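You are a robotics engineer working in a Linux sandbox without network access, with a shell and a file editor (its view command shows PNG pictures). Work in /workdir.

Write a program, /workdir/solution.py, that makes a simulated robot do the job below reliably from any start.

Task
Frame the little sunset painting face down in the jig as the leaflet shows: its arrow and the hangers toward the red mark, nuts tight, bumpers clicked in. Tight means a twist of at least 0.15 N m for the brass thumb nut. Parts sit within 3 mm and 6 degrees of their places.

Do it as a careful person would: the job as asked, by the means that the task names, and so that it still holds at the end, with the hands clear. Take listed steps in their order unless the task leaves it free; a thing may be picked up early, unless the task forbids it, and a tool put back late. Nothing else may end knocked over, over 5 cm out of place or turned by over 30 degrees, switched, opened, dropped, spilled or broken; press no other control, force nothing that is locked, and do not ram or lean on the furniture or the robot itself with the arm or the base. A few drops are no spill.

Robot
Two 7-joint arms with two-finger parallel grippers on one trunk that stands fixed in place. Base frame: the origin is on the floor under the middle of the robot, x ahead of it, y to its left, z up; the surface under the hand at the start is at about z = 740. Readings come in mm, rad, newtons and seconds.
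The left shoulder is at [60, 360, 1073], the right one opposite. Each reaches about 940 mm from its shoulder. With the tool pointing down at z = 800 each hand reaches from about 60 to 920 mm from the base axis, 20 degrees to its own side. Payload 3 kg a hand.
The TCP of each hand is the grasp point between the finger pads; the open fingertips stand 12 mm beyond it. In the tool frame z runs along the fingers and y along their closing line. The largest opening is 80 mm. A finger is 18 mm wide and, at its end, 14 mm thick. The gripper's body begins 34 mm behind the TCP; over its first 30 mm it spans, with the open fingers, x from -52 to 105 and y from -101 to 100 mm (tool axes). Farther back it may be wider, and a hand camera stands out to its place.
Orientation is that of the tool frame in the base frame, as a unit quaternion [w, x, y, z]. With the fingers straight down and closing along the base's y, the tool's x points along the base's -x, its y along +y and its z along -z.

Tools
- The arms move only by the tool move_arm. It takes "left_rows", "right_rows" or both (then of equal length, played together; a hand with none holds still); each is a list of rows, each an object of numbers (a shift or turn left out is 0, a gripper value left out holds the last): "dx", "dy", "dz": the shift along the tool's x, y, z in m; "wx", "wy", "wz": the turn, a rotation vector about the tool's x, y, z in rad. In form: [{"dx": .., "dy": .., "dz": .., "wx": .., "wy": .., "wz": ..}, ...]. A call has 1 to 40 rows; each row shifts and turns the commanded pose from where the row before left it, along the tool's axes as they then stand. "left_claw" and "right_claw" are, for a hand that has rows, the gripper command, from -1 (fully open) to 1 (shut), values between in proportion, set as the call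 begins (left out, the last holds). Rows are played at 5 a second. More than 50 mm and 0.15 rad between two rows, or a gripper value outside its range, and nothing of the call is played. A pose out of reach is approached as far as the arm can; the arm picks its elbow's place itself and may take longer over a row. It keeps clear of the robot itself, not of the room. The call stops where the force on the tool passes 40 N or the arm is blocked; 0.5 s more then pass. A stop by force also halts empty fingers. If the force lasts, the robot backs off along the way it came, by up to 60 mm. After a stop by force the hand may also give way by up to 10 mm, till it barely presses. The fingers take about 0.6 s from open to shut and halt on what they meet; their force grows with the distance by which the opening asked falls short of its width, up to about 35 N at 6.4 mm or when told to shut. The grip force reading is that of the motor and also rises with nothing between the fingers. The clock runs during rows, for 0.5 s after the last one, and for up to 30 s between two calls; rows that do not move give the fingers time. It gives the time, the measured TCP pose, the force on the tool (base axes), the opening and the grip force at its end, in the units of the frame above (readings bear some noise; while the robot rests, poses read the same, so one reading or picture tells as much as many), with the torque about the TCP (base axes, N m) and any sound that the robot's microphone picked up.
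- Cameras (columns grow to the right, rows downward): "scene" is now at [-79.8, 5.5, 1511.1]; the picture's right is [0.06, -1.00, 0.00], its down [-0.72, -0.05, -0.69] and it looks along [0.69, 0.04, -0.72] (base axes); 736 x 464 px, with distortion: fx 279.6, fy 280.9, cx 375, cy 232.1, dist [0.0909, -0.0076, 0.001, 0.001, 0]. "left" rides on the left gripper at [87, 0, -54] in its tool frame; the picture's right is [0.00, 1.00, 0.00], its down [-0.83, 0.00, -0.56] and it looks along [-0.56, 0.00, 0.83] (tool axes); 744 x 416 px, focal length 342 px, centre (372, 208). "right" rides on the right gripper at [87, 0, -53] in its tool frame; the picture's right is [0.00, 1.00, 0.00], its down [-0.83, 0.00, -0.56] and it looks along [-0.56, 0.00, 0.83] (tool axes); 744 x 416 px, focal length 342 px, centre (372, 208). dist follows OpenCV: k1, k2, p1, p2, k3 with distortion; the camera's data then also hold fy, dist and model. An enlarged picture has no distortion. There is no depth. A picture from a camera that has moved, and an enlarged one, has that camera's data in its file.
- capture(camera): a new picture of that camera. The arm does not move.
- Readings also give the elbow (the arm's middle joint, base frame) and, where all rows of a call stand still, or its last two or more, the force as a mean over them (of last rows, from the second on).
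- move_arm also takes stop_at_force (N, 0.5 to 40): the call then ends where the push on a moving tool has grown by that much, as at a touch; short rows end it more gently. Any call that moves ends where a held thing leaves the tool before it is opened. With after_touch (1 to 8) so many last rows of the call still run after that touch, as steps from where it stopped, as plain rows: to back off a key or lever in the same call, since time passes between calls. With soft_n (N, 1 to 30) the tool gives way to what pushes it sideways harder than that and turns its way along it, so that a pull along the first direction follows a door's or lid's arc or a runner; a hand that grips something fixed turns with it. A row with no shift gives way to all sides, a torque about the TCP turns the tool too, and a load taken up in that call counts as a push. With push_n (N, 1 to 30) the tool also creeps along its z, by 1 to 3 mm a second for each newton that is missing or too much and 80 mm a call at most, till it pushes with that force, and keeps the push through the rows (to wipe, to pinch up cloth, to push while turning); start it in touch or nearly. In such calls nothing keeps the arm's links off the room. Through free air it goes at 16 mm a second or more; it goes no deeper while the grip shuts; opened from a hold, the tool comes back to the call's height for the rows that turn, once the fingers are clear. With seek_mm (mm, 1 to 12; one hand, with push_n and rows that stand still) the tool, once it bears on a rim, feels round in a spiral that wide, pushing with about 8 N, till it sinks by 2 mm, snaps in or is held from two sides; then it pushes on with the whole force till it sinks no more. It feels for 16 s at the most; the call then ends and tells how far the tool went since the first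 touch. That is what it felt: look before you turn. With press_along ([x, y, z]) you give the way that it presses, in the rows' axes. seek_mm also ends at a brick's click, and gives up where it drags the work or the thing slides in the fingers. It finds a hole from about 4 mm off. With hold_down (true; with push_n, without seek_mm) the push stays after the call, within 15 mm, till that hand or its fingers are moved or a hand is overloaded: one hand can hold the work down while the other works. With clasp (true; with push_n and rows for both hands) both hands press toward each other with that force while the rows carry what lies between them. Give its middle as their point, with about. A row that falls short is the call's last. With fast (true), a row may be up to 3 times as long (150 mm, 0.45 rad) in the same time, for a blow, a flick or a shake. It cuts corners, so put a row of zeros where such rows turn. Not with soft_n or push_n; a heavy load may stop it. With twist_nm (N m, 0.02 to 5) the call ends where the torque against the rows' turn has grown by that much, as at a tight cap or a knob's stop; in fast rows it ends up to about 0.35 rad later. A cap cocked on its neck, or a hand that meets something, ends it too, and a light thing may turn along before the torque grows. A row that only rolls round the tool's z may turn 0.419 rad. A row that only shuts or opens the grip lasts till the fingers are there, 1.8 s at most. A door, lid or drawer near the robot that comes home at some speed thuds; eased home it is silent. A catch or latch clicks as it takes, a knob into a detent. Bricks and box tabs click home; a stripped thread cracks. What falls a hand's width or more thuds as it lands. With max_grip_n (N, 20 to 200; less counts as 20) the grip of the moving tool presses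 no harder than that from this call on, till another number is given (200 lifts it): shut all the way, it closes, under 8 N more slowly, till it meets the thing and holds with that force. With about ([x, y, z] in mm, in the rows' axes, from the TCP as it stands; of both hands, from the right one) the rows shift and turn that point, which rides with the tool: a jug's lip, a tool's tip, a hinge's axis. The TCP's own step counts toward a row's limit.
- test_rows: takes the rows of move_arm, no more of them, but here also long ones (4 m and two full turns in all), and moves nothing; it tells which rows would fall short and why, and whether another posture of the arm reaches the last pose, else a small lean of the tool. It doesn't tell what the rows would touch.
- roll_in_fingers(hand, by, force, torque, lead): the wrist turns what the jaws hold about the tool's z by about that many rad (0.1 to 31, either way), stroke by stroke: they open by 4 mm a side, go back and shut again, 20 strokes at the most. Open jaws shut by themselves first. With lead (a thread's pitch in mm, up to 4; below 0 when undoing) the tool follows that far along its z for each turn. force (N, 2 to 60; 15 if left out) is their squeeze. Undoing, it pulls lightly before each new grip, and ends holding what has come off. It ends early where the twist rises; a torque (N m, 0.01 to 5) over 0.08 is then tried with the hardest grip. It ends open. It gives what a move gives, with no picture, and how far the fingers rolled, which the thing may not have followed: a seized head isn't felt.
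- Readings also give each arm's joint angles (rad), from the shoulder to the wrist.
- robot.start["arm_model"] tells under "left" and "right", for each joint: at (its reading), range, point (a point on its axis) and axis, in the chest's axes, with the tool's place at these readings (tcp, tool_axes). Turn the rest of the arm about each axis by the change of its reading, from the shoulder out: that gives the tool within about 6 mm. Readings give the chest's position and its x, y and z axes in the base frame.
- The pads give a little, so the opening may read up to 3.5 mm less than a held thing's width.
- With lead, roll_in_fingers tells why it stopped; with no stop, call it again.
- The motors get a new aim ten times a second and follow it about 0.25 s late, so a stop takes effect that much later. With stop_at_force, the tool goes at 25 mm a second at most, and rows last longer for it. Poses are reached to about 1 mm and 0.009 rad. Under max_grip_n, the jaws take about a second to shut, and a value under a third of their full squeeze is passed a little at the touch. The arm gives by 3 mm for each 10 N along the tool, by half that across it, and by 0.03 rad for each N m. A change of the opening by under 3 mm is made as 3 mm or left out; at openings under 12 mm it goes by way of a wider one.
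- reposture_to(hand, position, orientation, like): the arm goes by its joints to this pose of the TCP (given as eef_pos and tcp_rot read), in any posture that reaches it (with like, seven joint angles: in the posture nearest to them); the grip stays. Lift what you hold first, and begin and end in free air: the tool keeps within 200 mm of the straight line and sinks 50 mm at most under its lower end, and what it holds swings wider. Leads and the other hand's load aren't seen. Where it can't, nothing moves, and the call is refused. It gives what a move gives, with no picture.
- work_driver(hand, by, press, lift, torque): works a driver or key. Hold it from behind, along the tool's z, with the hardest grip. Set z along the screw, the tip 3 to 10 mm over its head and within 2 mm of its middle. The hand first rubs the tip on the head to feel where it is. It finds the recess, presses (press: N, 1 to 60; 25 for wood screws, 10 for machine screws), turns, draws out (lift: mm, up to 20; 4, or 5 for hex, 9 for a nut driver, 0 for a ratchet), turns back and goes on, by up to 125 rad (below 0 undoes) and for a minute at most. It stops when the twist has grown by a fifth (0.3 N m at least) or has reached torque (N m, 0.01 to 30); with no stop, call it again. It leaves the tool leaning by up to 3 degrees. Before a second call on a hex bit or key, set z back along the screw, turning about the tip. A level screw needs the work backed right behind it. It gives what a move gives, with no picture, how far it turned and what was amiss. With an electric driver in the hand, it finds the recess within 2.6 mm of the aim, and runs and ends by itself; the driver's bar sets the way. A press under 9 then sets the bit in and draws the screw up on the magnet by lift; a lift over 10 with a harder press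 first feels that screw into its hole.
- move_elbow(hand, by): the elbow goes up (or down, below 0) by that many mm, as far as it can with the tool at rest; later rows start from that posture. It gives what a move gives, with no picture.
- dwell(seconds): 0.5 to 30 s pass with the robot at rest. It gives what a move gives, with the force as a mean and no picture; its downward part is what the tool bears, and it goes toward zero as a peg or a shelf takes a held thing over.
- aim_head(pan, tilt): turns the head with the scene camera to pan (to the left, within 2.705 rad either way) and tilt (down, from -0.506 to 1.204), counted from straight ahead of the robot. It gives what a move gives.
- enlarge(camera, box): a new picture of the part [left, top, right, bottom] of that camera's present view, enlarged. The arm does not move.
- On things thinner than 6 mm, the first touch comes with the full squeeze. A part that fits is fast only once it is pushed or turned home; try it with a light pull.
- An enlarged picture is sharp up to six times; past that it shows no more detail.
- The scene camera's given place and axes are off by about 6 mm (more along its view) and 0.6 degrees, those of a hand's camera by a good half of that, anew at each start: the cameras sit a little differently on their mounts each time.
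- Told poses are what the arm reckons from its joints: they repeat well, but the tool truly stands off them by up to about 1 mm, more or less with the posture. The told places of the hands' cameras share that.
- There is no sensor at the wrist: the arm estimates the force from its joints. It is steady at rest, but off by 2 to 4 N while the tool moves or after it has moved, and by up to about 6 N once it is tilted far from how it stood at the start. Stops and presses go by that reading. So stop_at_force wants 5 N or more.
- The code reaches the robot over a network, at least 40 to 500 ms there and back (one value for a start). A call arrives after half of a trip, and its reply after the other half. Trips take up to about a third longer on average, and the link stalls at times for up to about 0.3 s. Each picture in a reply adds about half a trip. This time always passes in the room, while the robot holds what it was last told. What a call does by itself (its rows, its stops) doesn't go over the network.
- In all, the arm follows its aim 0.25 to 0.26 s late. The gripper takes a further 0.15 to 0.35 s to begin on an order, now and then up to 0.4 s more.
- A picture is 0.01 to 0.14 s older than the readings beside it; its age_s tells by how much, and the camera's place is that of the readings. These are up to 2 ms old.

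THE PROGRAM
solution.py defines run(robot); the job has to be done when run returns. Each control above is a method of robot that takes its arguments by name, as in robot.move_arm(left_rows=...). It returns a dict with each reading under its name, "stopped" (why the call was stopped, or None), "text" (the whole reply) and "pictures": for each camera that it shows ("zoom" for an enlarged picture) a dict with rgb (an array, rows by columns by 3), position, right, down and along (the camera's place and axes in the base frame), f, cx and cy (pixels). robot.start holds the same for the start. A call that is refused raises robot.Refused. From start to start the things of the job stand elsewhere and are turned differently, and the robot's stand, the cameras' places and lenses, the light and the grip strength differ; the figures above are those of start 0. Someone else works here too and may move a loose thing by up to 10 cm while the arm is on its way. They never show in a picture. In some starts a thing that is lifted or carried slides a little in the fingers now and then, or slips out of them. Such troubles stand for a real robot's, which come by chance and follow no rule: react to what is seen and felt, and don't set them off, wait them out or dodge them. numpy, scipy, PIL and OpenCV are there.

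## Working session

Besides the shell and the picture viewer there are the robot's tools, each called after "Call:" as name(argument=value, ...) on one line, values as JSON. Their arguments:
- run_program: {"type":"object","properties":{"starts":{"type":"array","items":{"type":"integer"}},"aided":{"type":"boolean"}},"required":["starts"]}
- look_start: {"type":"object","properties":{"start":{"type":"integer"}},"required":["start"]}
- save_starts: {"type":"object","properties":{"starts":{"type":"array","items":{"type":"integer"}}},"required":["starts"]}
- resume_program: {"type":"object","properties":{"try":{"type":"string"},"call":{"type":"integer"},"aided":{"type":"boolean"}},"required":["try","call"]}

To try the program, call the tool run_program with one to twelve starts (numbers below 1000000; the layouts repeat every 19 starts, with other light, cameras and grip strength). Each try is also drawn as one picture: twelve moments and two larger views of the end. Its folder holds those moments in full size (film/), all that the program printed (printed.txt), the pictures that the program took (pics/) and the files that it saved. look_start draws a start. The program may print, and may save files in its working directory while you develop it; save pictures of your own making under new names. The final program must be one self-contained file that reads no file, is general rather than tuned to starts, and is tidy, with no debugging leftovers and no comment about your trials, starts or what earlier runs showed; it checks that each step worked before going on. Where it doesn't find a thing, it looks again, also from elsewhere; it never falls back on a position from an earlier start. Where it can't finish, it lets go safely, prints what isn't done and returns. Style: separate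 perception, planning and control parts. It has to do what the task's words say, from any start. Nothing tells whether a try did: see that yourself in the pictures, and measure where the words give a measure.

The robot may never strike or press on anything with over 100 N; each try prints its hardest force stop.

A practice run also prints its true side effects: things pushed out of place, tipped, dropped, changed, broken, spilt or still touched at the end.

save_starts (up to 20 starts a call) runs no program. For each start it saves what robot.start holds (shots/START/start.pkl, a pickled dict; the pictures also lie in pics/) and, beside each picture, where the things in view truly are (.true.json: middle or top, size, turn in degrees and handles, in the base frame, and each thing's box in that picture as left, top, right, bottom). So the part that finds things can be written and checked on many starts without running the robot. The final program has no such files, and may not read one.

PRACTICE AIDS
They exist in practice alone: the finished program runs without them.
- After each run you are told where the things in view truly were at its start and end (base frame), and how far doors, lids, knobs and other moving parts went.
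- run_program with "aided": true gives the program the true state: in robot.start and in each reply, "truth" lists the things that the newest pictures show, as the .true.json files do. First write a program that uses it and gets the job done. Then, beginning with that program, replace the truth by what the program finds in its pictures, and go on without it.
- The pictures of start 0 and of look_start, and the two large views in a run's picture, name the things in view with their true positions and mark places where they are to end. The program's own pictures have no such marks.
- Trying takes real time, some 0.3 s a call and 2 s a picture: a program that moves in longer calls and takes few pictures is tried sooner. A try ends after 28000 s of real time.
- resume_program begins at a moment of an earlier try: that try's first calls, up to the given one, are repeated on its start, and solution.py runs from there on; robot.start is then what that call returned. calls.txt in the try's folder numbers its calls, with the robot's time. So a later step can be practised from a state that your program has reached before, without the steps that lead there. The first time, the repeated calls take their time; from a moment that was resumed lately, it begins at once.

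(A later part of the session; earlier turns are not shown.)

```bash
cd /workdir && cat src/e_detect.py
```

```text
# =============================================================================
# Perception: finding things.
# =============================================================================

def blobs(mask, least):
    """The pixels of each patch of a mask that has at least so many."""
    count, labels, stats, _ = cv2.connectedComponentsWithStats(mask.astype(np.uint8))
    return [np.argwhere(labels == k)[:, ::-1] for k in range(1, count) if stats[k, cv2.CC_STAT_AREA] >= least]


def opened(mask, size):
    return cv2.morphologyEx(mask.astype(np.uint8), cv2.MORPH_OPEN, np.ones((size, size), np.uint8))


def footprint(view, pixels, height):
    """The smallest rectangle round pixels on a level plane: its pose, x along its short side, and its sides."""
    (x, y), sides, angle = cv2.minAreaRect(view.onto(pixels, height)[:, :2].astype(np.float32))
    return shift(x, y, height) @ turn(Z, angle + 90 * (sides[0] > sides[1])), sorted(sides)


def find_jig(view, height):
    """The jig, found by its green felt, which is paler in some lights than in others."""
    red, green, blue = view.balanced.transpose(2, 0, 1)
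    matches = []
    for over_red, over_blue in ((1.02, 1.05), (1.06, 1.01), (1.1, 0.95), (0.97, 1.1)):
        felt = (green > over_red * red) & (green > over_blue * blue) & (green < 0.8)
        for pixels in blobs(opened(felt, 5), 3000):
            pose, sides = footprint(view, pixels, height)
            for guess in (pose, pose @ turn(Z, 180)) if 130 < sides[0] < 230 and 170 < sides[1] < 290 else ():
                match = fit(Body(JIG, guess), [view], (14, 10, 8, 6, 4, 3, 2, 1.5), lying(guess, 10))
                mark = view.tints(carry(match.body.pose, [(106, 0, 0)]))[0]
                if match.support > 0.3 and mark[0] > 1.6 * mark[1] and mark[2] > 0.75 * mark[1]:
                    matches.append(match)
    return max(matches, key=lambda match: match.support).body if matches else None


def calibrate(jig, views):
    """Fits the jig and the mounts of the cameras to views from many sides."""
    views = [view for view in views if len(Trace(view, jig).chosen) > 250]
    mounts = list({view.mount: None for view in views})
    for reach, depths in ((14, (-12, -8, -4, 0, 4, 8, 12)), (6, (-3, 0, 3))):
        slacks = []
        for view in views:
            sight = unit(jig.middle - view.eye)
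            best = hunt(view, [Body(JIG, shift(*depth * sight) @ jig.pose) for depth in depths], reach)[0][1]
            slacks.append(best.middle - jig.middle)
        match = fit(jig, views, (3, 2, 2, 1.5, 1, 1), lying(jig.pose, 10), mounts=mounts, slacks=slacks)
        jig = match.body
    return match


def calibrate_fingers(view):
    """Finds where the fingers truly are in a view of them."""
    bare = copy.copy(view)
    bare.opening = None
    fingers = Body(finger_shape(round(view.opening)), view.tool)
    match = fit(fingers, [bare], (2, 1.5, 1, 0.7, 0.5, 0.4), Prior(view.tool, (2, 2, 2), (0.02,) * 3), play=0.01)
    if match.support > 0.5:
        view.mount.tool = inverse(view.told) @ placed(view.tool, match.body.pose[:3, 3])


def locate(view, views, guesses, reach, screens=(), tries=2):
    """The best fit of a large thing that lies within reach of one of the guesses."""
    found = hunt(view, guesses, reach, screens, density=min(1.0, 30 / reach))[:tries]
    coarse = (reach / 12,) if reach > 40 else ()
    views = [other for other in views if len(Trace(other, found[0][1], screens).chosen) > 30] or [view]
    matches = [fit(body, views, coarse + (4, 3, 2, 1.5, 1), lying(body.pose, 1), screens) for _, body in found]
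    return max(matches, key=lambda match: match.evidence * match.support)


def clear_of(view, bodies):
    """The mask of the pixels that none of the bodies, nor a finger, covers."""
    mask = np.ones(view.rgb.shape[:2], np.uint8)
    for body in (*view.screens, *bodies):
        for solid in body.shape.solids:
            corners = carry(body.pose, solid.corners)
            if np.all((corners - view.eye) @ view.pose[:3, 2] > 5):
                cv2.fillConvexPoly(mask, cv2.convexHull(np.round(view.project(corners)).astype(np.int32)), 0)
    return mask > 0


def patches(views, test, height, short, long, covered=(), least=800):
    """The footprints of the patches whose colour passes a test and whose sides lie in the given ranges."""
    for view in views:
        mask = test(*view.balanced.transpose(2, 0, 1)) & clear_of(view, covered)
        for pixels in blobs(opened(mask, 5 if least > 200 else 2), least):
            pose, sides = footprint(view, pixels, height)
            if short[0] < sides[0] < short[1] and long[0] < sides[1] < long[1]:
                yield view, pose, sides


def aslant(match, views, known, table):
    """The fit of a large thing that may lean on what lies under it, if that shows better than the given one."""
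    best, screens = match, screening(known)
    ground = [body for body in known if body.clearance(match.body) < 30]
    views = [view for view in views if len(Trace(view, match.body, screens).chosen) > 30] or views
    for _ in range(2):
        fits = [fit(start, views, (5, 4, 3, 2, 1.5, 1, 1), Prior(start.pose, (30, 30, 4), (4, 4, 30)), screens)
                for start in (best.body, rested(best.body, ground, table))]
        best = max(best, *fits, key=lambda each: each.support)
    return best if best.support > match.support + 0.07 else match


def set_on(shape, attitude, spot, known, table):
    """A large thing at rest over a spot, on whatever lies there."""
    ground = [body for body in known if body.shape not in (*LIES, LEAFLET)]
    return rested(set_down(shape, attitude, (*spot[:2], ground_under(spot + 20 * Z, ground, table))), ground, table)


def turned(body, degrees):
    """The body turned about the vertical through its middle."""
    return Body(body.shape, shift(*body.middle) @ turn(Z, degrees) @ shift(*-body.middle) @ body.pose)


def find_bars(views, known, table, wanted):
    """The fits of the dark bars, the best first. Those that stand free on the table are the easiest to find."""
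    def dark(red, green, blue):
        return (red + green + blue < 1.5) & (green < 1.03 * red) & (blue > 0.6 * red)

    def fitted(view, pose, sides, ground):
        screens = screening(others)
        guesses = [set_on(shape, pose @ turn(Z, yaw), pose[:3, 3], ground, table)
                   for shape in (HANGER_BAR, SHORT_BAR) for yaw in (90, 270)]
        guesses = [turned(guess, yaw) for guess in guesses for yaw in np.arange(-9, 10, 1.5)]
        match = locate(view, views, guesses, max(sides[0] / 2, abs(230 - sides[1]) / 2) + 8, screens, tries=4)
        match = aslant(match, views, others, table) if 0.15 < match.support < 0.65 else match
        return named_bar(match, views, screens) if match.support > 0.35 else match

    bars, others = [], list(known)
    leaflets = [body for body in known if body.shape is LEAFLET]
    for widest, height, flats in ((70, 10, (JIG, BOARD)), (130, 10, (JIG, BOARD)), (90, 25, ())):
        for view in views if any(sum(body.shape is shape for body in others) < KIT[shape] for shape in BARS) else ():
            covered = screening(others) + [body for body in known if body.shape in flats]
            for _, pose, sides in patches([view], dark, table + height, (18, widest), (90, 330), covered):
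                if wanted(pose[:3, 3]) and view.shows(pose[None, :3, 3], screens=leaflets)[0]:
                    match = fitted(view, pose, sides, () if flats else others)
                    if (match.support > 0.45 and match.balance > 0.6 and wanted(match.body.middle)
                            and not any(map(match.body.overlaps, others))):
                        bars.append(match)
                        others.append(match.body)
    return sorted(bars, key=lambda match: -match.support)


def named_bar(match, views, screens):
    """Tells the bars apart: the short ones by their ends, the long ones by the brass of the hangers."""
    other = HANGER_BAR if match.body.shape is SHORT_BAR else SHORT_BAR
    poses = [match.body.pose @ shift(side * np.ptp(FRAME_HALF)) for side in (-1, 1)]
    match = max([match] + [fit(Body(other, pose), views, (3, 2, 1.5, 1), lying(pose, 1), screens) for pose in poses],
                key=lambda each: each.support)
    if match.body.shape is not SHORT_BAR:
        points = carry(match.body.pose, np.vstack([ring(circle(5, x, y, 8), z) for x, y, z in HANGERS]))
        tints = np.vstack([view.tints(points[view.shows(points)]) for view in views])
        brass = np.sum(tints[:, 2] < 0.6 * tints[:, 1]) > 0.4 * len(tints)
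        match.body.shape = HANGER_BAR if brass else DRILLED_BAR
    return match


def find_painting(views, table):
    """The painting face up on its rack. Its sky is pink and its sea blue."""
    def vivid(red, green, blue):
        colours = np.stack([red, green, blue])
        paint = (blue > 1.15 * green) | (blue > 1.4 * red) | (red > 2 * green)
        paint &= colours.max(0) > 1.25 * colours.min(0)
        return cv2.morphologyEx(paint.astype(np.uint8), cv2.MORPH_CLOSE, np.ones((9, 9), np.uint8)) > 0

    foot = table + RACK.high[2]
    for view, pose, _ in patches(views, vivid, foot + PAINTING_THICKNESS, (95, 165), (150, 220)):
        guesses = [set_down(PAINTING, pose @ turn(Z, yaw) @ turn(X, 180), (*pose[:2, 3], foot)) for yaw in range(-8, 9)]
        match = locate(view, views, guesses, 25)
        if match.support > 0.4:
            points = carry(match.body.pose, [(x, y, 0) for x in (-40, -30, 30, 40) for y in range(-75, 76, 15)])
            tints = view.tints(points)
            warmth = tints[:, 0] / tints.sum(1)
            sea, sky = (np.median(half) for half in np.split(warmth, 2))
            return Body(PAINTING, match.body.pose @ turn(Z, 180 * (sea > sky)))
    return None


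def find_painting_back(views, known, table):
    """The painting face down, found by its red arrow."""
    def red_ink(red, green, blue):
        return (red > 1.8 * green) & (blue > 0.75 * green)

    for view, pose, _ in patches(views, red_ink, table + 35, (8, 24), (40, 75), least=60):
        guesses = [set_on(PAINTING, pose @ turn(Z, yaw), pose[:3, 3], ground, table)
                   for yaw in (90, 270) for ground in (known, [body for body in known if body.shape is JIG])]
        match = locate(view, views, [turned(guess, yaw) for guess in guesses for yaw in range(-12, 13, 2)], 20, tries=4)
        match = aslant(match, views, known, table)
        flanks = view.tints(carry(match.body.pose, [(x, y, PAINTING_THICKNESS) for x in (12, -12) for y in (-4, 4)]))
        redness = flanks[:, 0] / flanks[:, 1]
        if match.support > 0.45:
            return Body(PAINTING, match.body.pose @ turn(Z, 180 * (redness[2:].sum() > redness[:2].sum())))
    return None


def find_board(views, table, screens):
    """The wooden board on which some of the parts lie."""
    def wooden(red, green, blue):
        return (red > 1.15 * green) & (green > 1.25 * blue)

    for view, pose, _ in patches(views, wooden, table + 8, (120, 200), (200, 300), screens):
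        guesses = [set_down(BOARD, pose @ turn(Z, flip + yaw), (*pose[:2, 3], table))
                   for flip in (0, 180) for yaw in range(-8, 9)]
        match = locate(view, views, guesses, 30, screens)
        if match.support > 0.4:
            return match.body
    return None


def find_leaflet(view, jig):
    """The leaflet, which leans back somewhere behind the jig."""
    guesses = [Body(LEAFLET, jig.pose @ shift(x, y, -JIG_THICKNESS) @ turn(Z, yaw) @ turn(Y, -60))
               for x in range(160, 341, 30) for y in range(-200, 201, 50) for yaw in range(-20, 21, 4)]
    matches = [locate(view, [view], [turned(guess, yaw) for yaw in range(-4, 5)], 15)
               for _, guess in hunt(view, guesses, 32, density=0.45)[:6]]
    match = max(matches, key=lambda match: match.support)
    return match.body if match.support > 0.38 else None


def find_easel_kit(views, jig):
    """The things of the next work place, which begins to the left of the bars."""
    guesses = [Body(EASEL_KIT, jig.pose @ shift(x, y, -JIG_THICKNESS) @ turn(Z, yaw))
               for x in range(-120, 121, 20) for y in range(560, 721, 20) for yaw in (-2, 0, 2)]
    views = sorted(views, key=lambda view: -view.eye[1])[:2]
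    match = max((locate(view, views, guesses, 15) for view in views), key=lambda match: match.merit)
    return match.body if match.support > 0.3 else None


def ground_under(points, bodies, table):
    """The height of the nearest surface under each point."""
    points = np.asarray(points, float)
    ground = np.full(points.shape[:-1], table)
    for body in bodies:
        for solid in body.shape.solids:
            if np.linalg.norm((points - carry(body.pose, solid.middle))[..., :2], axis=-1).min() < solid.radius:
                planes = solid.planes @ inverse(body.pose)
                rise = np.where(np.abs(planes[:, 2]) < 1e-6, 1e-6, planes[:, 2])
                heights = -(points[..., :2] @ planes[:, :2].T + planes[:, 3]) / rise
                top, bottom = heights[..., rise > 0].min(-1), heights[..., rise < 0].max(-1)
                ground = np.where((bottom < top) & (bottom < points[..., 2]), np.maximum(ground, top), ground)
    return ground[()]


def rested(body, bodies, table):
    """A body as it comes to rest over the same spot, tipping where the ground is uneven."""
    middle, attitude, step = body.middle, placed(body.pose, (0, 0, 0)), 6.0
    spokes = body.shape.feelers - body.shape.middle
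    while step > 0.5:
        attitudes = np.array([attitude] + [turn(axis, step) @ attitude for axis in ring(circle(1, sides=8), 0)])
        points = middle + spokes @ attitudes[:, :3, :3].transpose(0, 2, 1)
        lifts = np.max(ground_under(points + 6 * Z, bodies, table) - points[..., 2], axis=1)
        best = lifts.argmin() if lifts.min() < lifts[0] - 0.01 else 0
        attitude, step = attitudes[best], step if best else step / 3
    return Body(body.shape, placed(attitude, middle + lifts[0] * Z) @ shift(*-body.shape.middle))


def screening(bodies):
    """Those of the bodies that stand high enough to hide a part."""
    return [body for body in bodies if body.shape not in (JIG, BOARD, LEAFLET)]


def odd_spots(view, known, table):
    """The places on the ground where a view shows edges of several directions that no known body accounts for."""
    scale = view.scale(view.onto(view.size / 2, table))
    dx, dy = (cv2.Sobel(view.image, cv2.CV_32F, *order, scale=0.25) for order in ((1, 0), (0, 1)))
    xx, xy, yy = (np.sum(a * b, axis=2) for a, b in ((dx, dx), (dx, dy), (dy, dy)))
    firm = np.clip((np.sqrt(xx + yy) / (view.image.mean(2) + 25) - 0.04) / 0.08, 0, 1)
    patterned = [body for body in known if body.shape in (*LIES, LEAFLET, EASEL_KIT) or body.pose[2, 2] < 0]
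    free = clear_of(view, patterned).astype(np.uint8)
    for body in known:
        trace = Trace(view, body)
        half = trace.along * (0.6 * body.shape.spacing * trace.scale)[:, None]
        dashes = np.stack([trace.pixels - half, trace.pixels + half], 1)
        cv2.polylines(free, np.round(dashes).astype(np.int32), False, 0)
    weight = firm * cv2.erode(free, np.ones((2 * round(0.8 * scale + 1) + 1,) * 2, np.uint8)) / (xx + yy + 1e-6)
    xx, xy, yy = (cv2.GaussianBlur(weight * term, (0, 0), 6 * scale) for term in (xx, xy, yy))
    oddness = scale * ((xx + yy) / 2 - np.hypot((xx - yy) / 2, xy))
    spots = []
    for y, x in np.argwhere((oddness == ndimage.maximum_filter(oddness, round(12 * scale))) & (oddness > 0.11)):
        ray = view.onto(np.tile((x, y), (45, 1)), table + np.arange(52.0, 7, -1)[:, None])
        ground = ground_under(ray, known, table)
        first = np.argmax(ground >= ray[:, 2] - 8.01)
        spots.append((oddness[y, x], np.r_[ray[first, :2], ground[first]]))
    return spots


def colour_class(tints, sheen=0.0):
    """Which kinds of part could have each of these colours. A sheen makes a bright yellow so much paler."""
    red, green, blue = tints.T
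    yellow = (blue < (0.62 + sheen * (green > 0.55)) * green) & (green > 0.68 * red) & (green < 1.08 * red)
    glare = (tints.min(1) > 0.7) & (blue < 1.02 * green)
    return {PEG: yellow, NUT: yellow | glare & (green > 1.0),
            CLIP: (tints.min(1) > 0.78 * tints.max(1)) & (green > 0.5),
            BUMPER: (blue > 0.45 * green) & (blue < 0.9 * green) & (green > 0.58 * red) & (green < 0.92 * red)}


def colour_support(body, views, screens=(), points=None, sheen=0.0):
    """The share of a body's inner points, or of the given ones, that show in its own colour."""
    points = body.inner if points is None else points
    tints = np.vstack([view.tints(points[view.shows(points, screens=screens)]) for view in views])
    return np.mean(colour_class(tints, sheen)[body.shape]) if len(tints) else 0.0


def coloured_top(body, views, screens):
    """Whether a level body's colour shows where its top should be."""
    points = body.inner
    points[:, 2] = body.corners[:, 2].max()
    return colour_support(body, views, screens, points, sheen=0.14) > 0.6


def propped(views, body, ground, table, screens):
    """The score and body that suit the views best when a part is let lean on the edges near it."""
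    for yaws, radii in (((-14, -7, 0, 7, 14), (3, 6)), ((-3, 0, 3), (1.5,))):
        middle = body.middle
        offsets = np.vstack([np.zeros(3)] + [ring(circle(radius, sides=6), 0) for radius in radii])
        bodies = [rested(Body(body.shape, shift(*middle + offset) @ turn(Z, yaw) @ shift(*-middle) @ body.pose),
                         ground, table) for yaw in yaws for offset in offsets]
        scores = np.mean([[score for score, _ in slid(view, bodies, 1.5, screens)] for view in views[:3]], axis=0)
        body = bodies[scores.argmax()]
    return scores.max(), body


def unsunk(match, views, known, table):
    """The given fit or, if that has sunk into the ground, the best one on the ground."""
    body, sight = match.body, match.body.middle - views[0].eye
    foot = body.corners[body.corners[:, 2].argmin()]
    probes = np.array([(x, y, max(z, table) + 3) for x, y, z in (foot, body.middle)])
    depth = ground_under(probes, [other for other in known if other.shape not in LIES], table).min() - foot[2]
    if depth < 2.5:
        return match
    pose = shift(*sight * depth / sight[2]) @ body.pose
    return fit(Body(body.shape, pose), views, (2, 1.5, 1, 0.7), Prior(pose, (5, 5, 0.05), (1, 1, 15)), screening(known))


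def grounded(match, views, known, table):
    """The fit of the same body at rest on what lies under it, unless the views show it propped up."""
    ground = [other for other in known if other.shape not in LIES and other.clearance(match.body) < 12]
    body, sight = match.body, match.body.middle - views[0].eye
    for _ in range(2):
        rise = rested(body, ground, table).middle[2] - body.middle[2]
        body = Body(body.shape, shift(*sight * rise / sight[2]) @ body.pose)
    rest = rested(body, ground, table)
    if stance(rest)[2] < 2:
        rest = laid_flat(rest, ground_under(rest.middle, ground, table))
    rise = rest.middle[2] - match.body.middle[2]
    if angle_apart(rest.pose, match.body.pose) < 12 and abs(rise) < 10:
        settled = fit(rest, views, (2, 1.5, 1, 0.7, 0.5), lying(rest.pose, 0.02), screening(known))
        if settled.support > np.mean(match.supports[:len(views)]) - 0.12:
            return settled
    return match


def recognise(views, spot, shapes, known, table, reach):
    """The best fit of a small part near a spot on the ground, or None. views[0] is searched."""
    screens = screening(known)
    ground = [body for body in known if body.shape not in LIES and body.gap(spot[None], 50) < 50]

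    def fitted(found):
        for _, body in best_first(found)[:3]:
            match = fit(body, views, (3, 2.5, 2, 1.5, 1, 1), Prior(body.pose, (5, 5, 2), (8, 8, 15)), screens)
            match = unsunk(match, views, known, table)
            match.support *= min(1.0, colour_support(match.body, views, screens) / 0.6)
            match.support *= min(1.0, match.evidence / (3.5 * body.shape.radius))
            yield match

    matches = []
    for shape in shapes:
        found = []
        for tip, headings in LIES[shape]:
            guesses = [set_down(shape, turn(Z, yaw) @ tip, spot) for yaw in headings]
            ranked = hunt(views[0], guesses, reach, screens, density=1.6)
            found += ranked[:1] + [pair for pair in ranked if angle_apart(pair[1].pose, ranked[0][1].pose) > 90][:1]
        found = [pair for pair in found if pair[0] > 0.2 and colour_support(pair[1], views[:1], screens) > 0.35]
        flat = list(fitted(found))
        if shape not in ROUND and 0.3 < max((match.support for match in flat), default=0) < 0.75:
            uneven = [body for _, body in best_first(found)[:4]
                      if np.abs(ground_under(body.corners + 6 * Z, ground, table) - spot[2]).max() > 2]
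            matches += fitted([propped(views, body, ground, table, screens) for body in uneven])
        matches += flat
    return max(matches, key=lambda match: match.merit, default=None)


def views_of(point, views, screens, most=4):
    """The views that show a place best, one for each camera position."""
    around = point + ring(circle(16, sides=8), 6)
    ranked = []
    for view in views:
        share = np.mean(view.shows(around, screens=screens))
        if share > 0.3:
            ranked.append((share ** 2 * view.scale(point) * unit(view.eye - point)[2], view))
    chosen = []
    for _, view in best_first(ranked):
        if all(np.linalg.norm(view.eye - other.eye) > 20 for other in chosen):
            chosen.append(view)
    return chosen[:most]


def find_small(views, known, table, wanted):
    """The fits of the small parts that the views show beside the known bodies, the best first."""
    spots = best_first(pair for view in views for pair in odd_spots(view, known, table))
    matches, tried, screens = [], [], screening(known)
    rings = [centre for body in known if body.shape is HANGER_BAR for centre in carry(body.pose, HANGERS)]
    for _, spot in spots:
        if not wanted(spot) or any(np.linalg.norm(spot - other) < 9 for other in tried):
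            continue
        tried.append(spot)
        chosen = views_of(spot, views, screens)
        if chosen and not any(match.body.gap(spot[None] + 6 * Z) < 4 for match in matches if match.support > 0.6):
            classes = colour_class(chosen[0].tints(spot + np.vstack([ring(circle(r, sides=12), 8) for r in (3, 6, 9)])))
            match = recognise(chosen, spot, [shape for shape in LIES if classes[shape].mean() > 0.07], known, table, 17)
            if (match and match.support > 0.4 and match.balance > 0.45 and not any(map(match.body.overlaps, known))
                    and all(np.linalg.norm(match.body.middle - centre) > 11 for centre in rings)):
                match.body = grounded(match, chosen, known, table).body
                matches.append(match)
    kept = []
    for match in sorted(matches, key=lambda match: -match.merit):
        if not any(match.body.overlaps(other.body) for other in kept):
            kept.append(match)
    return kept


def two_faced(body, view):
    """Whether a part looks much the same in a view when it is turned over."""
    if body.shape is CLIP:
        return stance(body)[1] != 1 and angle_between(view.eye - body.middle, Z) < 12
    return body.shape is NUT and stance(body)[1] == 1


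def refit(views, body, known, table, thorough):
    """The fit of a loose thing that should lie about where body does. views[0] is the newest.
    A thorough search also tries the other ways in which it could lie."""
    view, screens = views[0], screening(known)
    if body.shape in LIES:
        guess = hunt(view, [body], 4, screens)[0][1]
        match = fit(guess, views, (2, 1.5, 1, 0.7), Prior(body.pose, (5, 5, 1), (4, 4, 15)), screens, play=0.6)
        match = unsunk(match, views, known, table)
        spot = np.r_[body.middle[:2], ground_under(body.middle, known, table)]
        other = thorough and recognise(views, spot, [body.shape], known, table, 15)
        doubtful = match.support > 0.5 and two_faced(body, view)
        if other and other.merit > match.merit * (2 if doubtful else 1):
            match = other
    else:
        match = locate(view, [view], [body], 12 if thorough else 6, screens)
        match = aslant(match, [view], known, table) if match.support < 0.7 else match
    match = grounded(match, [view], known, table)
    match.support = match.supports[0]
    match.body.pose = alike(match.body, body.pose)
    return match


def sighted(view, body, screens, along=(1.5, 1.5, 0.02), about=(0.02, 0.02, 0.3)):
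    """A known body as it shows from the present posture of an arm."""
    return fit(body, [view], (2.5, 2, 1.5, 1, 0.7, 0.5), Prior(body.pose, along, about), screens, play=0.01)


def held(view, guess):
    """The fit of a part in the fingers. If the view says so, it has slid along the pads or turned between them."""
    tool = view.tool

    def fitted(pose, reaches, sinking, tilting, *moves):
        """The best of the fits that start from a pose moved along x and z of the tool, and turned about its y."""
        matches = []
        for x, z, tilt in itertools.product(*moves):
            start = tool @ shift(x, 0, z) @ turn(Y, tilt) @ inverse(tool) @ pose
            prior = Prior(start, (2, 0.1, sinking), (0.1, tilting, 0.5), tool[:3, :3])
            matches.append(fit(Body(guess.shape, start), [view], reaches + (1, 0.7, 0.7, 0.5, 0.4), prior, play=0.01))
        return max(matches, key=lambda match: match.support)

    if guess.shape in LIES:
        firm = fitted(guess.pose, (2, 1.5), 0.02, 0.1 if guess.shape in ROUND else 1.0, [0], [0], [0])
        loose = fitted(guess.pose, (3, 2, 1.5), 3, 4, [0], [0], [0])
        if max(firm.support, loose.support) < 0.7:
            loose = fitted(guess.pose, (3, 2, 1.5), 3, 4, (0, -5, 5), (0, 4), (0, -8, 8))
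    else:
        tilts = np.arange(-4, 4.1, 0.8)
        firm = loose = fitted(guess.pose, (1,), 0.05, 0.2, (0, -2, 2), [0], tilts)
        if firm.support < 0.8:
            rough = fitted(guess.pose, (3, 2, 1.5), 3, 4, (0, -6, 6, -12, 12, -20, 20), (0, 4, 9, 14), (0, -8, 8))
            loose = fitted(rough.body.pose, (1,), 3, 0.2, [0], [0], tilts)
    return loose if loose.support > firm.support + 0.07 else firm
```

```bash
cd /workdir && cat src/g_world.py src/k_look.py
```

```text
# =============================================================================
# Planning: what is where, and where it belongs.
# =============================================================================

# The leaflet's steps. Sides count counter-clockwise from the red mark, and a corner follows its side.
STEPS = [(HANGER_BAR, [("bar", 0)]), (DRILLED_BAR, [("bar", 2)]), (SHORT_BAR, [("bar", 1), ("bar", 3)])] + [
    (shape, [(NAMES[shape], k) for k in range(KIT[shape])]) for shape in (PEG, PAINTING, CLIP, NUT, BUMPER)]
MITRE_EASE = 0.6  # how far each bar is set outward, so that the mitres have some room
PROUD = {PEG: 9.0, NUT: 9.0, BUMPER: 6.0}  # how high these may stand before they are pressed home or tightened


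class Setback(Exception):
    """Something did not go as planned. Things may lie otherwise than thought round the point."""

    def __init__(self, message, point=None):
        super().__init__(message)
        self.point = point


@dataclass(eq=False)
class Part(Body):
    """A loose part with the views that showed it, and how well they did."""
    support: float = 1.0
    views: list = field(default_factory=list)
    failures: int = 0
    doubts: int = 0

    @property
    def certain(self):
        return self.support > 0.55


def pocket_between(first, second):
    """A peg's pose in the pocket of two bars, and how far the pocket's halves are apart along and across it."""
    inset = POCKET_INSET / math.sqrt(2)
    a, b = (carry(bar.pose, (sign * (bar.shape.high[0] - inset), inset, BAR_HEIGHT - PEG.high[2]))
            for bar, sign in ((first, 1), (second, -1)))
    pose = shift(*(a + b) / 2) @ turn(Z, heading(first.pose[:3, 0] + second.pose[:3, 0]))
    return pose, ((b - a) @ pose[:3, :3])[:2]


class World:
    """What is known of the table and the things on it."""

    def __init__(self, jig):
        self.jig = jig
        self.fixtures = [jig]        # things that are to stay where they are
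        self.loose = []              # parts that are not built in
        self.built = {}              # parts that are, by their place
        self.fast = set()            # the places whose part is pressed home or tight
        self.span_table()

    @property
    def table(self):
        return self.jig.pose[2, 3] - JIG_THICKNESS

    def bodies(self, *but):
        every = self.fixtures + list(self.built.values()) + [part for part in self.loose if part.certain]
        return [body for body in every if body not in but]

    def screens(self, *but):
        return screening(self.bodies(*but))

    def missing(self, shape):
        return KIT.get(shape, 1) - sum(body.shape is shape for body in self.bodies())

    def clearance(self, body, *but, beyond=12.0):
        gaps = [body.clearance(other, beyond) for other in self.bodies(*but)]
        return min(body.corners[:, 2].min() - self.table, beyond, *gaps)

    def admits(self, tool, opening, *but, heights=(0, 10, 25, 50)):
        """Whether the hand can come down to a pose without touching anything."""
        return all(self.clearance(Body(shape, raised(tool, height)), *but, beyond=gap + 1) > gap
                   for height in heights for shape, gap in ((finger_shape(round(opening)), 0.6), (PALM, 3.0)))

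    def step(self):
        """The kind of part that is due and the places that lack one, or None when all are built in."""
        for shape, places in STEPS:
            lacking = [place for place in places if place not in self.built]
            if lacking:
                return shape, lacking
        return None

    def hosts(self, place):
        """The bars that take up the part of a place."""
        kind, k = place
        sides = {"bar": (), "peg": (k, k + 1), "painting": range(4), "bumper": (2,)}.get(kind, (k,))
        return [self.built["bar", side % 4] for side in sides]

    def goal(self, place):
        """The pose of the part that belongs in a place."""
        (kind, k), hosts = place, self.hosts(place)
        if kind == "bar":
            return self.jig.pose @ turn(Z, 90 * k) @ shift(FRAME_HALF[k % 2] + MITRE_EASE) @ turn(Z, 90)
        if kind == "peg":
            return pocket_between(*hosts)[0]
        if kind == "painting":
            along = sum((bar.pose @ turn(Z, -90 * side - 90))[:3, 0] for side, bar in enumerate(hosts))
            pose = placed(turn(Z, heading(along)), self.jig.pose[:3, 3])
            middles = carry(inverse(pose), [bar.pose[:3, 3] for bar in hosts])
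            return pose @ shift(middles[::2, 0].mean(), middles[1::2, 1].mean(), LIP_HEIGHT)
        top = hosts[0].pose @ shift(0, STUD_INSET, BAR_HEIGHT)
        if kind == "bumper":
            return top @ shift((1 - 2 * k) * HOLE_OFFSET, 0, BUMPER.high[2] - HOLE_DEPTH)
        return top @ shift(z=CLIP.high[2] if kind == "nut" else 0) @ turn(Z, 90)

    def sits(self, body, place):
        """Whether a body is in a place, though perhaps not yet all the way down."""
        goal = self.goal(place)
        pose = alike(body, goal)
        x, y, z = (inverse(goal) @ pose)[:3, 3]
        return math.hypot(x, y) < 2.5 and -3 < z < PROUD.get(body.shape, 3) and angle_apart(pose, goal) < 5

    def about_jig(self, point):
        """Whether a point is within the work place that has the jig in its middle."""
        return np.all(np.abs(carry(inverse(self.jig.pose), point)[:2] - (10, 30)) < (250, 580))

    def span_table(self):
        """Takes note that the table spans all the things on it. Its edges run like those of the jig."""
        corners = carry(inverse(self.jig.pose), np.vstack([body.corners for body in self.bodies()]))
        feet = corners[corners[:, 2] < 10]
        self.top = Solid(carry(self.jig.pose, box_corners(*zip(feet.min(0)[:2], feet.max(0)[:2]), (-100, 100))))

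    def strays(self):
        """The small parts that lie where the frame is being built."""
        return [part for part in self.loose if part.certain and part.shape in LIES and np.any(
            np.all(np.abs(carry(inverse(self.jig.pose), part.corners)[:, :2]) < FRAME_HALF + 4, axis=1))]

    def free_spots(self, part, avoided=()):
        """Places on the table and the board with room for a part: pairs of a point and the room round it."""
        cell, low = 4.0, self.top.corners[:, :2].min(0) - 20
        size = np.ceil((self.top.corners[:, :2].max(0) + 20 - low) / cell).astype(int)
        surfaces = [(self.top.corners, self.table)]
        surfaces += [(body.corners, self.table + 8) for body in self.fixtures if body.shape is BOARD]
        solids = [carry(body.pose, solid.corners)
                  for body in (*self.bodies(part), *avoided) for solid in body.shape.solids]
        spots = []
        for outline, height in surfaces:
            mask = np.zeros(size[::-1], np.uint8)
            for points, value in [(outline, 1)] + [(each, 0) for each in solids if each[:, 2].max() > height + 3]:
                cv2.fillConvexPoly(mask, cv2.convexHull(np.round((points[:, :2] - low) / cell).astype(np.int32)), value)
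            room = cv2.distanceTransform(mask, cv2.DIST_L2, 5) * cell
            while room.max() > part.shape.radius + 9:
                row, column = np.unravel_index(room.argmax(), room.shape)
                spots.append((np.r_[low + cell * np.array([column, row]), height], float(room.max())))
                cv2.circle(room, (int(column), int(row)), round(45 / cell), 0, -1)
        return spots


# =============================================================================
# Control: looking about.
# =============================================================================

def spot_jig(crew):
    """Looks for the jig from one place after another. Returns the view that shows it."""
    height = 750.0
    for arm, x, y, span, yaw in ((crew.left, 600, 100, 470, 0), (crew.right, 550, -100, 470, 0),
                                 (crew.left, 650, 250, 420, 180), (crew.right, 650, -250, 420, 180),
                                 (crew.left, 500, 400, 420, 0), (crew.right, 500, -400, 420, 0)):
        if crew.view_of([arm], (x, y, height), span, [(yaw, lean, abs(lean - 15) / 10) for lean in range(-25, 36, 10)]):
            view = arm.look()
            jig = find_jig(view, height)
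            if jig:
                crew.world = World(jig)
                return view
    raise Setback("the jig is nowhere to be seen")


def spot_leaflet(crew):
    """Looks for the leaflet from one place after another. Returns it, or None."""
    jig = crew.world.jig
    for arm, aside, span, yaw in ((crew.left, 0, 420, 0), (crew.right, -60, 460, 20), (crew.left, 80, 460, -10)):
        if crew.view_of([arm], carry(jig.pose, (310, aside, 50)), span, slanting(yaw, 45)):
            leaflet = find_leaflet(arm.look(), jig)
            if leaflet:
                return leaflet
    return None


def survey(crew):
    """Finds the jig, calibrates both cameras on it, and finds the other things."""
    tops, slants, fingers = [], [spot_jig(crew)], []
    world, jig = crew.world, crew.world.jig
    for arm, rows, sides in ((crew.left, (60, 400), ((-90, 35), (-25, 45))),
                             (crew.right, (-180, -420), ((90, 40), (25, 45)))):
        for x, y, yaw in ((-80, rows[0], 0), (-80, rows[1], 0), (100, rows[1], 180), (100, rows[0], 180)):
            if crew.view_of([arm], carry(jig.pose, (x, y, -7)), 330, from_above(yaw)):
                tops.append(arm.look())
        fingers.append(arm.look(carry(arm.pose, box_corners((-9, 9), (-56, 56), (-8, 11)))))
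        for yaw, lean in sides:
            if crew.view_of([arm], jig.pose[:3, 3], 290, slanting(yaw, lean)):
                slants.append(arm.look())
    jig.pose = calibrate(jig, tops + slants).body.pose
    for view in fingers:
        calibrate_fingers(view)
    world.fixtures += filter(None, [spot_leaflet(crew), find_easel_kit(tops, jig)])
    take_stock(world, tops + slants, world.about_jig)
    world.span_table()
    for shape in (PAINTING, BOARD):
        if world.missing(shape):
            search(crew, shape)
    settle_doubts(crew, LIES)


def take_stock(world, views, wanted):
    """Brings what is known of the loose things up to date at the places that are wanted."""
    for part in [part for part in world.loose if wanted(part.middle)]:
        screens = world.screens(part)
        showing = views_of(part.middle + 0.3 * Z * np.ptp(part.corners[:, 2]), views, screens)
        prior = Prior(part.pose, (2, 2, 1), (2, 2, 4))
        if not part.certain or showing and fit(part, showing, (2, 1.5, 1), prior, screens).support < 0.45:
            world.loose.remove(part)
    if world.missing(PAINTING):
        painting = find_painting(views, world.table) or find_painting_back(views, world.bodies(), world.table)
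        world.loose += [Part(PAINTING, painting.pose)] if painting else []
        if painting and world.missing(RACK):
            spot = (*painting.middle[:2], world.table)
            world.fixtures.append(set_down(RACK, turn(Z, heading(painting.pose[:3, 0])), spot))
    if world.missing(BOARD):
        world.fixtures += filter(None, [find_board(views, world.table, [world.jig, *world.screens()])])
    if any(world.missing(shape) for shape in BARS):
        for match in find_bars(views, world.bodies(), world.table, wanted):
            if world.missing(match.body.shape) > 0:
                world.loose.append(Part(match.body.shape, match.body.pose, max(match.support, 0.6)))
    if any(world.missing(shape) > 0 for shape in LIES):
        for match in find_small(views, world.bodies(), world.table, wanted):
            support = match.support if world.missing(match.body.shape) > 0 else min(match.support, 0.5)
            world.loose.append(Part(match.body.shape, match.body.pose, support,
                                    views_of(match.body.middle - 6 * Z, views, world.screens(), 3)))


def rescan(crew, point, radius=165.0, yaws=(0, 180)):
    """Looks over the surroundings of a point again, from two sides."""
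    world, views = crew.world, []
    point = np.r_[point[:2], ground_under(point, world.bodies(), world.table)]
    for yaw in yaws:
        arm = crew.view_of(crew.arms, point, 140 + 1.15 * radius, from_above(yaw))
        if arm:
            arm.move(rest=1, opening=80)
            views.append(arm.look(point[None], radius + 20))
    take_stock(world, views, lambda spot: math.dist(spot[:2], point[:2]) < radius and world.top.gap(spot[None])[0] < 30)
    adopt(world, views)


def settle_doubts(crew, shapes):
    """Looks closely at what might be missing parts of these kinds."""
    world = crew.world
    while True:
        doubts = [part for part in world.loose
                  if not part.certain and part.shape in shapes and world.missing(part.shape) > 0]
        if not doubts:
            return
        point = max(doubts, key=lambda part: part.support).middle
        rescan(crew, point, 30.0)
        world.loose = [part for part in world.loose if part.certain or np.linalg.norm((part.middle - point)[:2]) > 30]


def search(crew, shape):
    """Looks for a missing part over the whole work place, and again from other sides. Returns whether one turned up."""
    world, missing = crew.world, crew.world.missing(shape)
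    settle_doubts(crew, [shape])
    points = [carry(world.jig.pose, (x, y, 0)) for y in (-200, 0, -400, 200, 420) for x in (-90, 110)]
    for yaws, point in itertools.product(((40, 220), (-70, 110)), points):
        if world.missing(shape) < missing:
            break
        rescan(crew, point, 160.0, yaws)
        settle_doubts(crew, [shape])
    return world.missing(shape) < missing


def examine(world, arm, part, thorough=False):
    """Looks closely at a loose part and brings its pose up to date."""
    view = arm.look(part.corners, 20 if thorough else 14)
    earlier = part.views if stance(part)[2] > 3 else []
    match = refit([view, *earlier], part, world.bodies(part), world.table, thorough)
    if match.support < 0.5:
        world.loose.remove(part)
        raise Setback(f"the {NAMES[part.shape]} is not where it was", part.middle)
    part.pose, part.support, part.views = match.body.pose, max(match.support, 0.6), [view, *earlier[:2]]


def check_load(arm, view):
    """Finds how the held part truly sits in the fingers."""
    guess = Body(arm.load.shape, view.tool @ arm.load.pose)
    match = held(view, guess)
    if match.support < 0.45:
        raise Setback(f"the {NAMES[guess.shape]} sits askew in the fingers", guess.middle)
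    arm.load = Body(guess.shape, inverse(view.tool) @ alike(match.body, guess.pose))


def sight_hosts(world, view, place, screens):
    """Brings the bars round a place up to date, as they show from this posture of the arm."""
    for host in world.hosts(place):
        match = sighted(view, host, [*screens, *world.screens(host)])
        host.pose = match.body.pose


def but_bars(screens):
    """The screens that can hide a place, which lies in or on the bars."""
    return [body for body in screens if body.shape not in BARS]


def found_in(world, views, place, body, height=0.0):
    """The body as it shows in a place, about so high over it, or None if it is not there."""
    goal = alike(Body(body.shape, world.goal(place)), body.pose)
    screens = world.screens(body)
    if body.shape in LIES and not coloured_top(Body(body.shape, goal), views, but_bars(screens)):
        return None
    if body.shape is PEG:
        return Body(PEG, goal)
    play, about = (0.3, (0.5, 0.5, 2)) if body.shape in PROUD else (1.0, (1, 1, 4))
    matches = [sighted(views[0], Body(body.shape, raised(goal, height + more)), screens, (play, play, 3), about)
               for more in ((0, 3, 6) if body.shape in PROUD else (0,))]
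    match = max(matches, key=lambda match: match.merit)
    return match.body if match.support > 0.45 and world.sits(match.body, place) else None


def adopt(world, views):
    """Counts the parts that are due, and show in their places, as built in."""
    shape, places = world.step() or (None, ())
    for place in places:
        body = Body(shape, world.goal(place))
        showing = views_of(body.middle, views, but_bars(world.screens()))
        there = [part for part in world.loose if part.overlaps(body) or body.overlaps(part)]
        if shape in LIES:
            wrong = [part for part in there if part.certain and not world.sits(part, place)]
            body = showing and not wrong and found_in(world, showing, place, body)
        else:
            right = [part for part in there if part.shape is shape and world.sits(part, place)]
            body = right and Body(shape, right[0].pose)
        if body:
            world.loose = [part for part in world.loose if part not in there]
            world.built[place] = body


def sight_part(world, arm, place, height=0.0):
    """Looks at the part in a place, which should stand about so high over it. Returns how high it does."""
    body = world.built.pop(place)
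    world.fast.discard(place)
    view = arm.look(body.corners, 22)
    sight_hosts(world, view, place, [body])
    found = found_in(world, [view], place, body, height)
    if found is None:
        raise Setback(f"the {NAMES[body.shape]} is not in its place", body.middle)
    world.built[place] = found
    return found.pose[2, 3] - world.goal(place)[2, 3]
```

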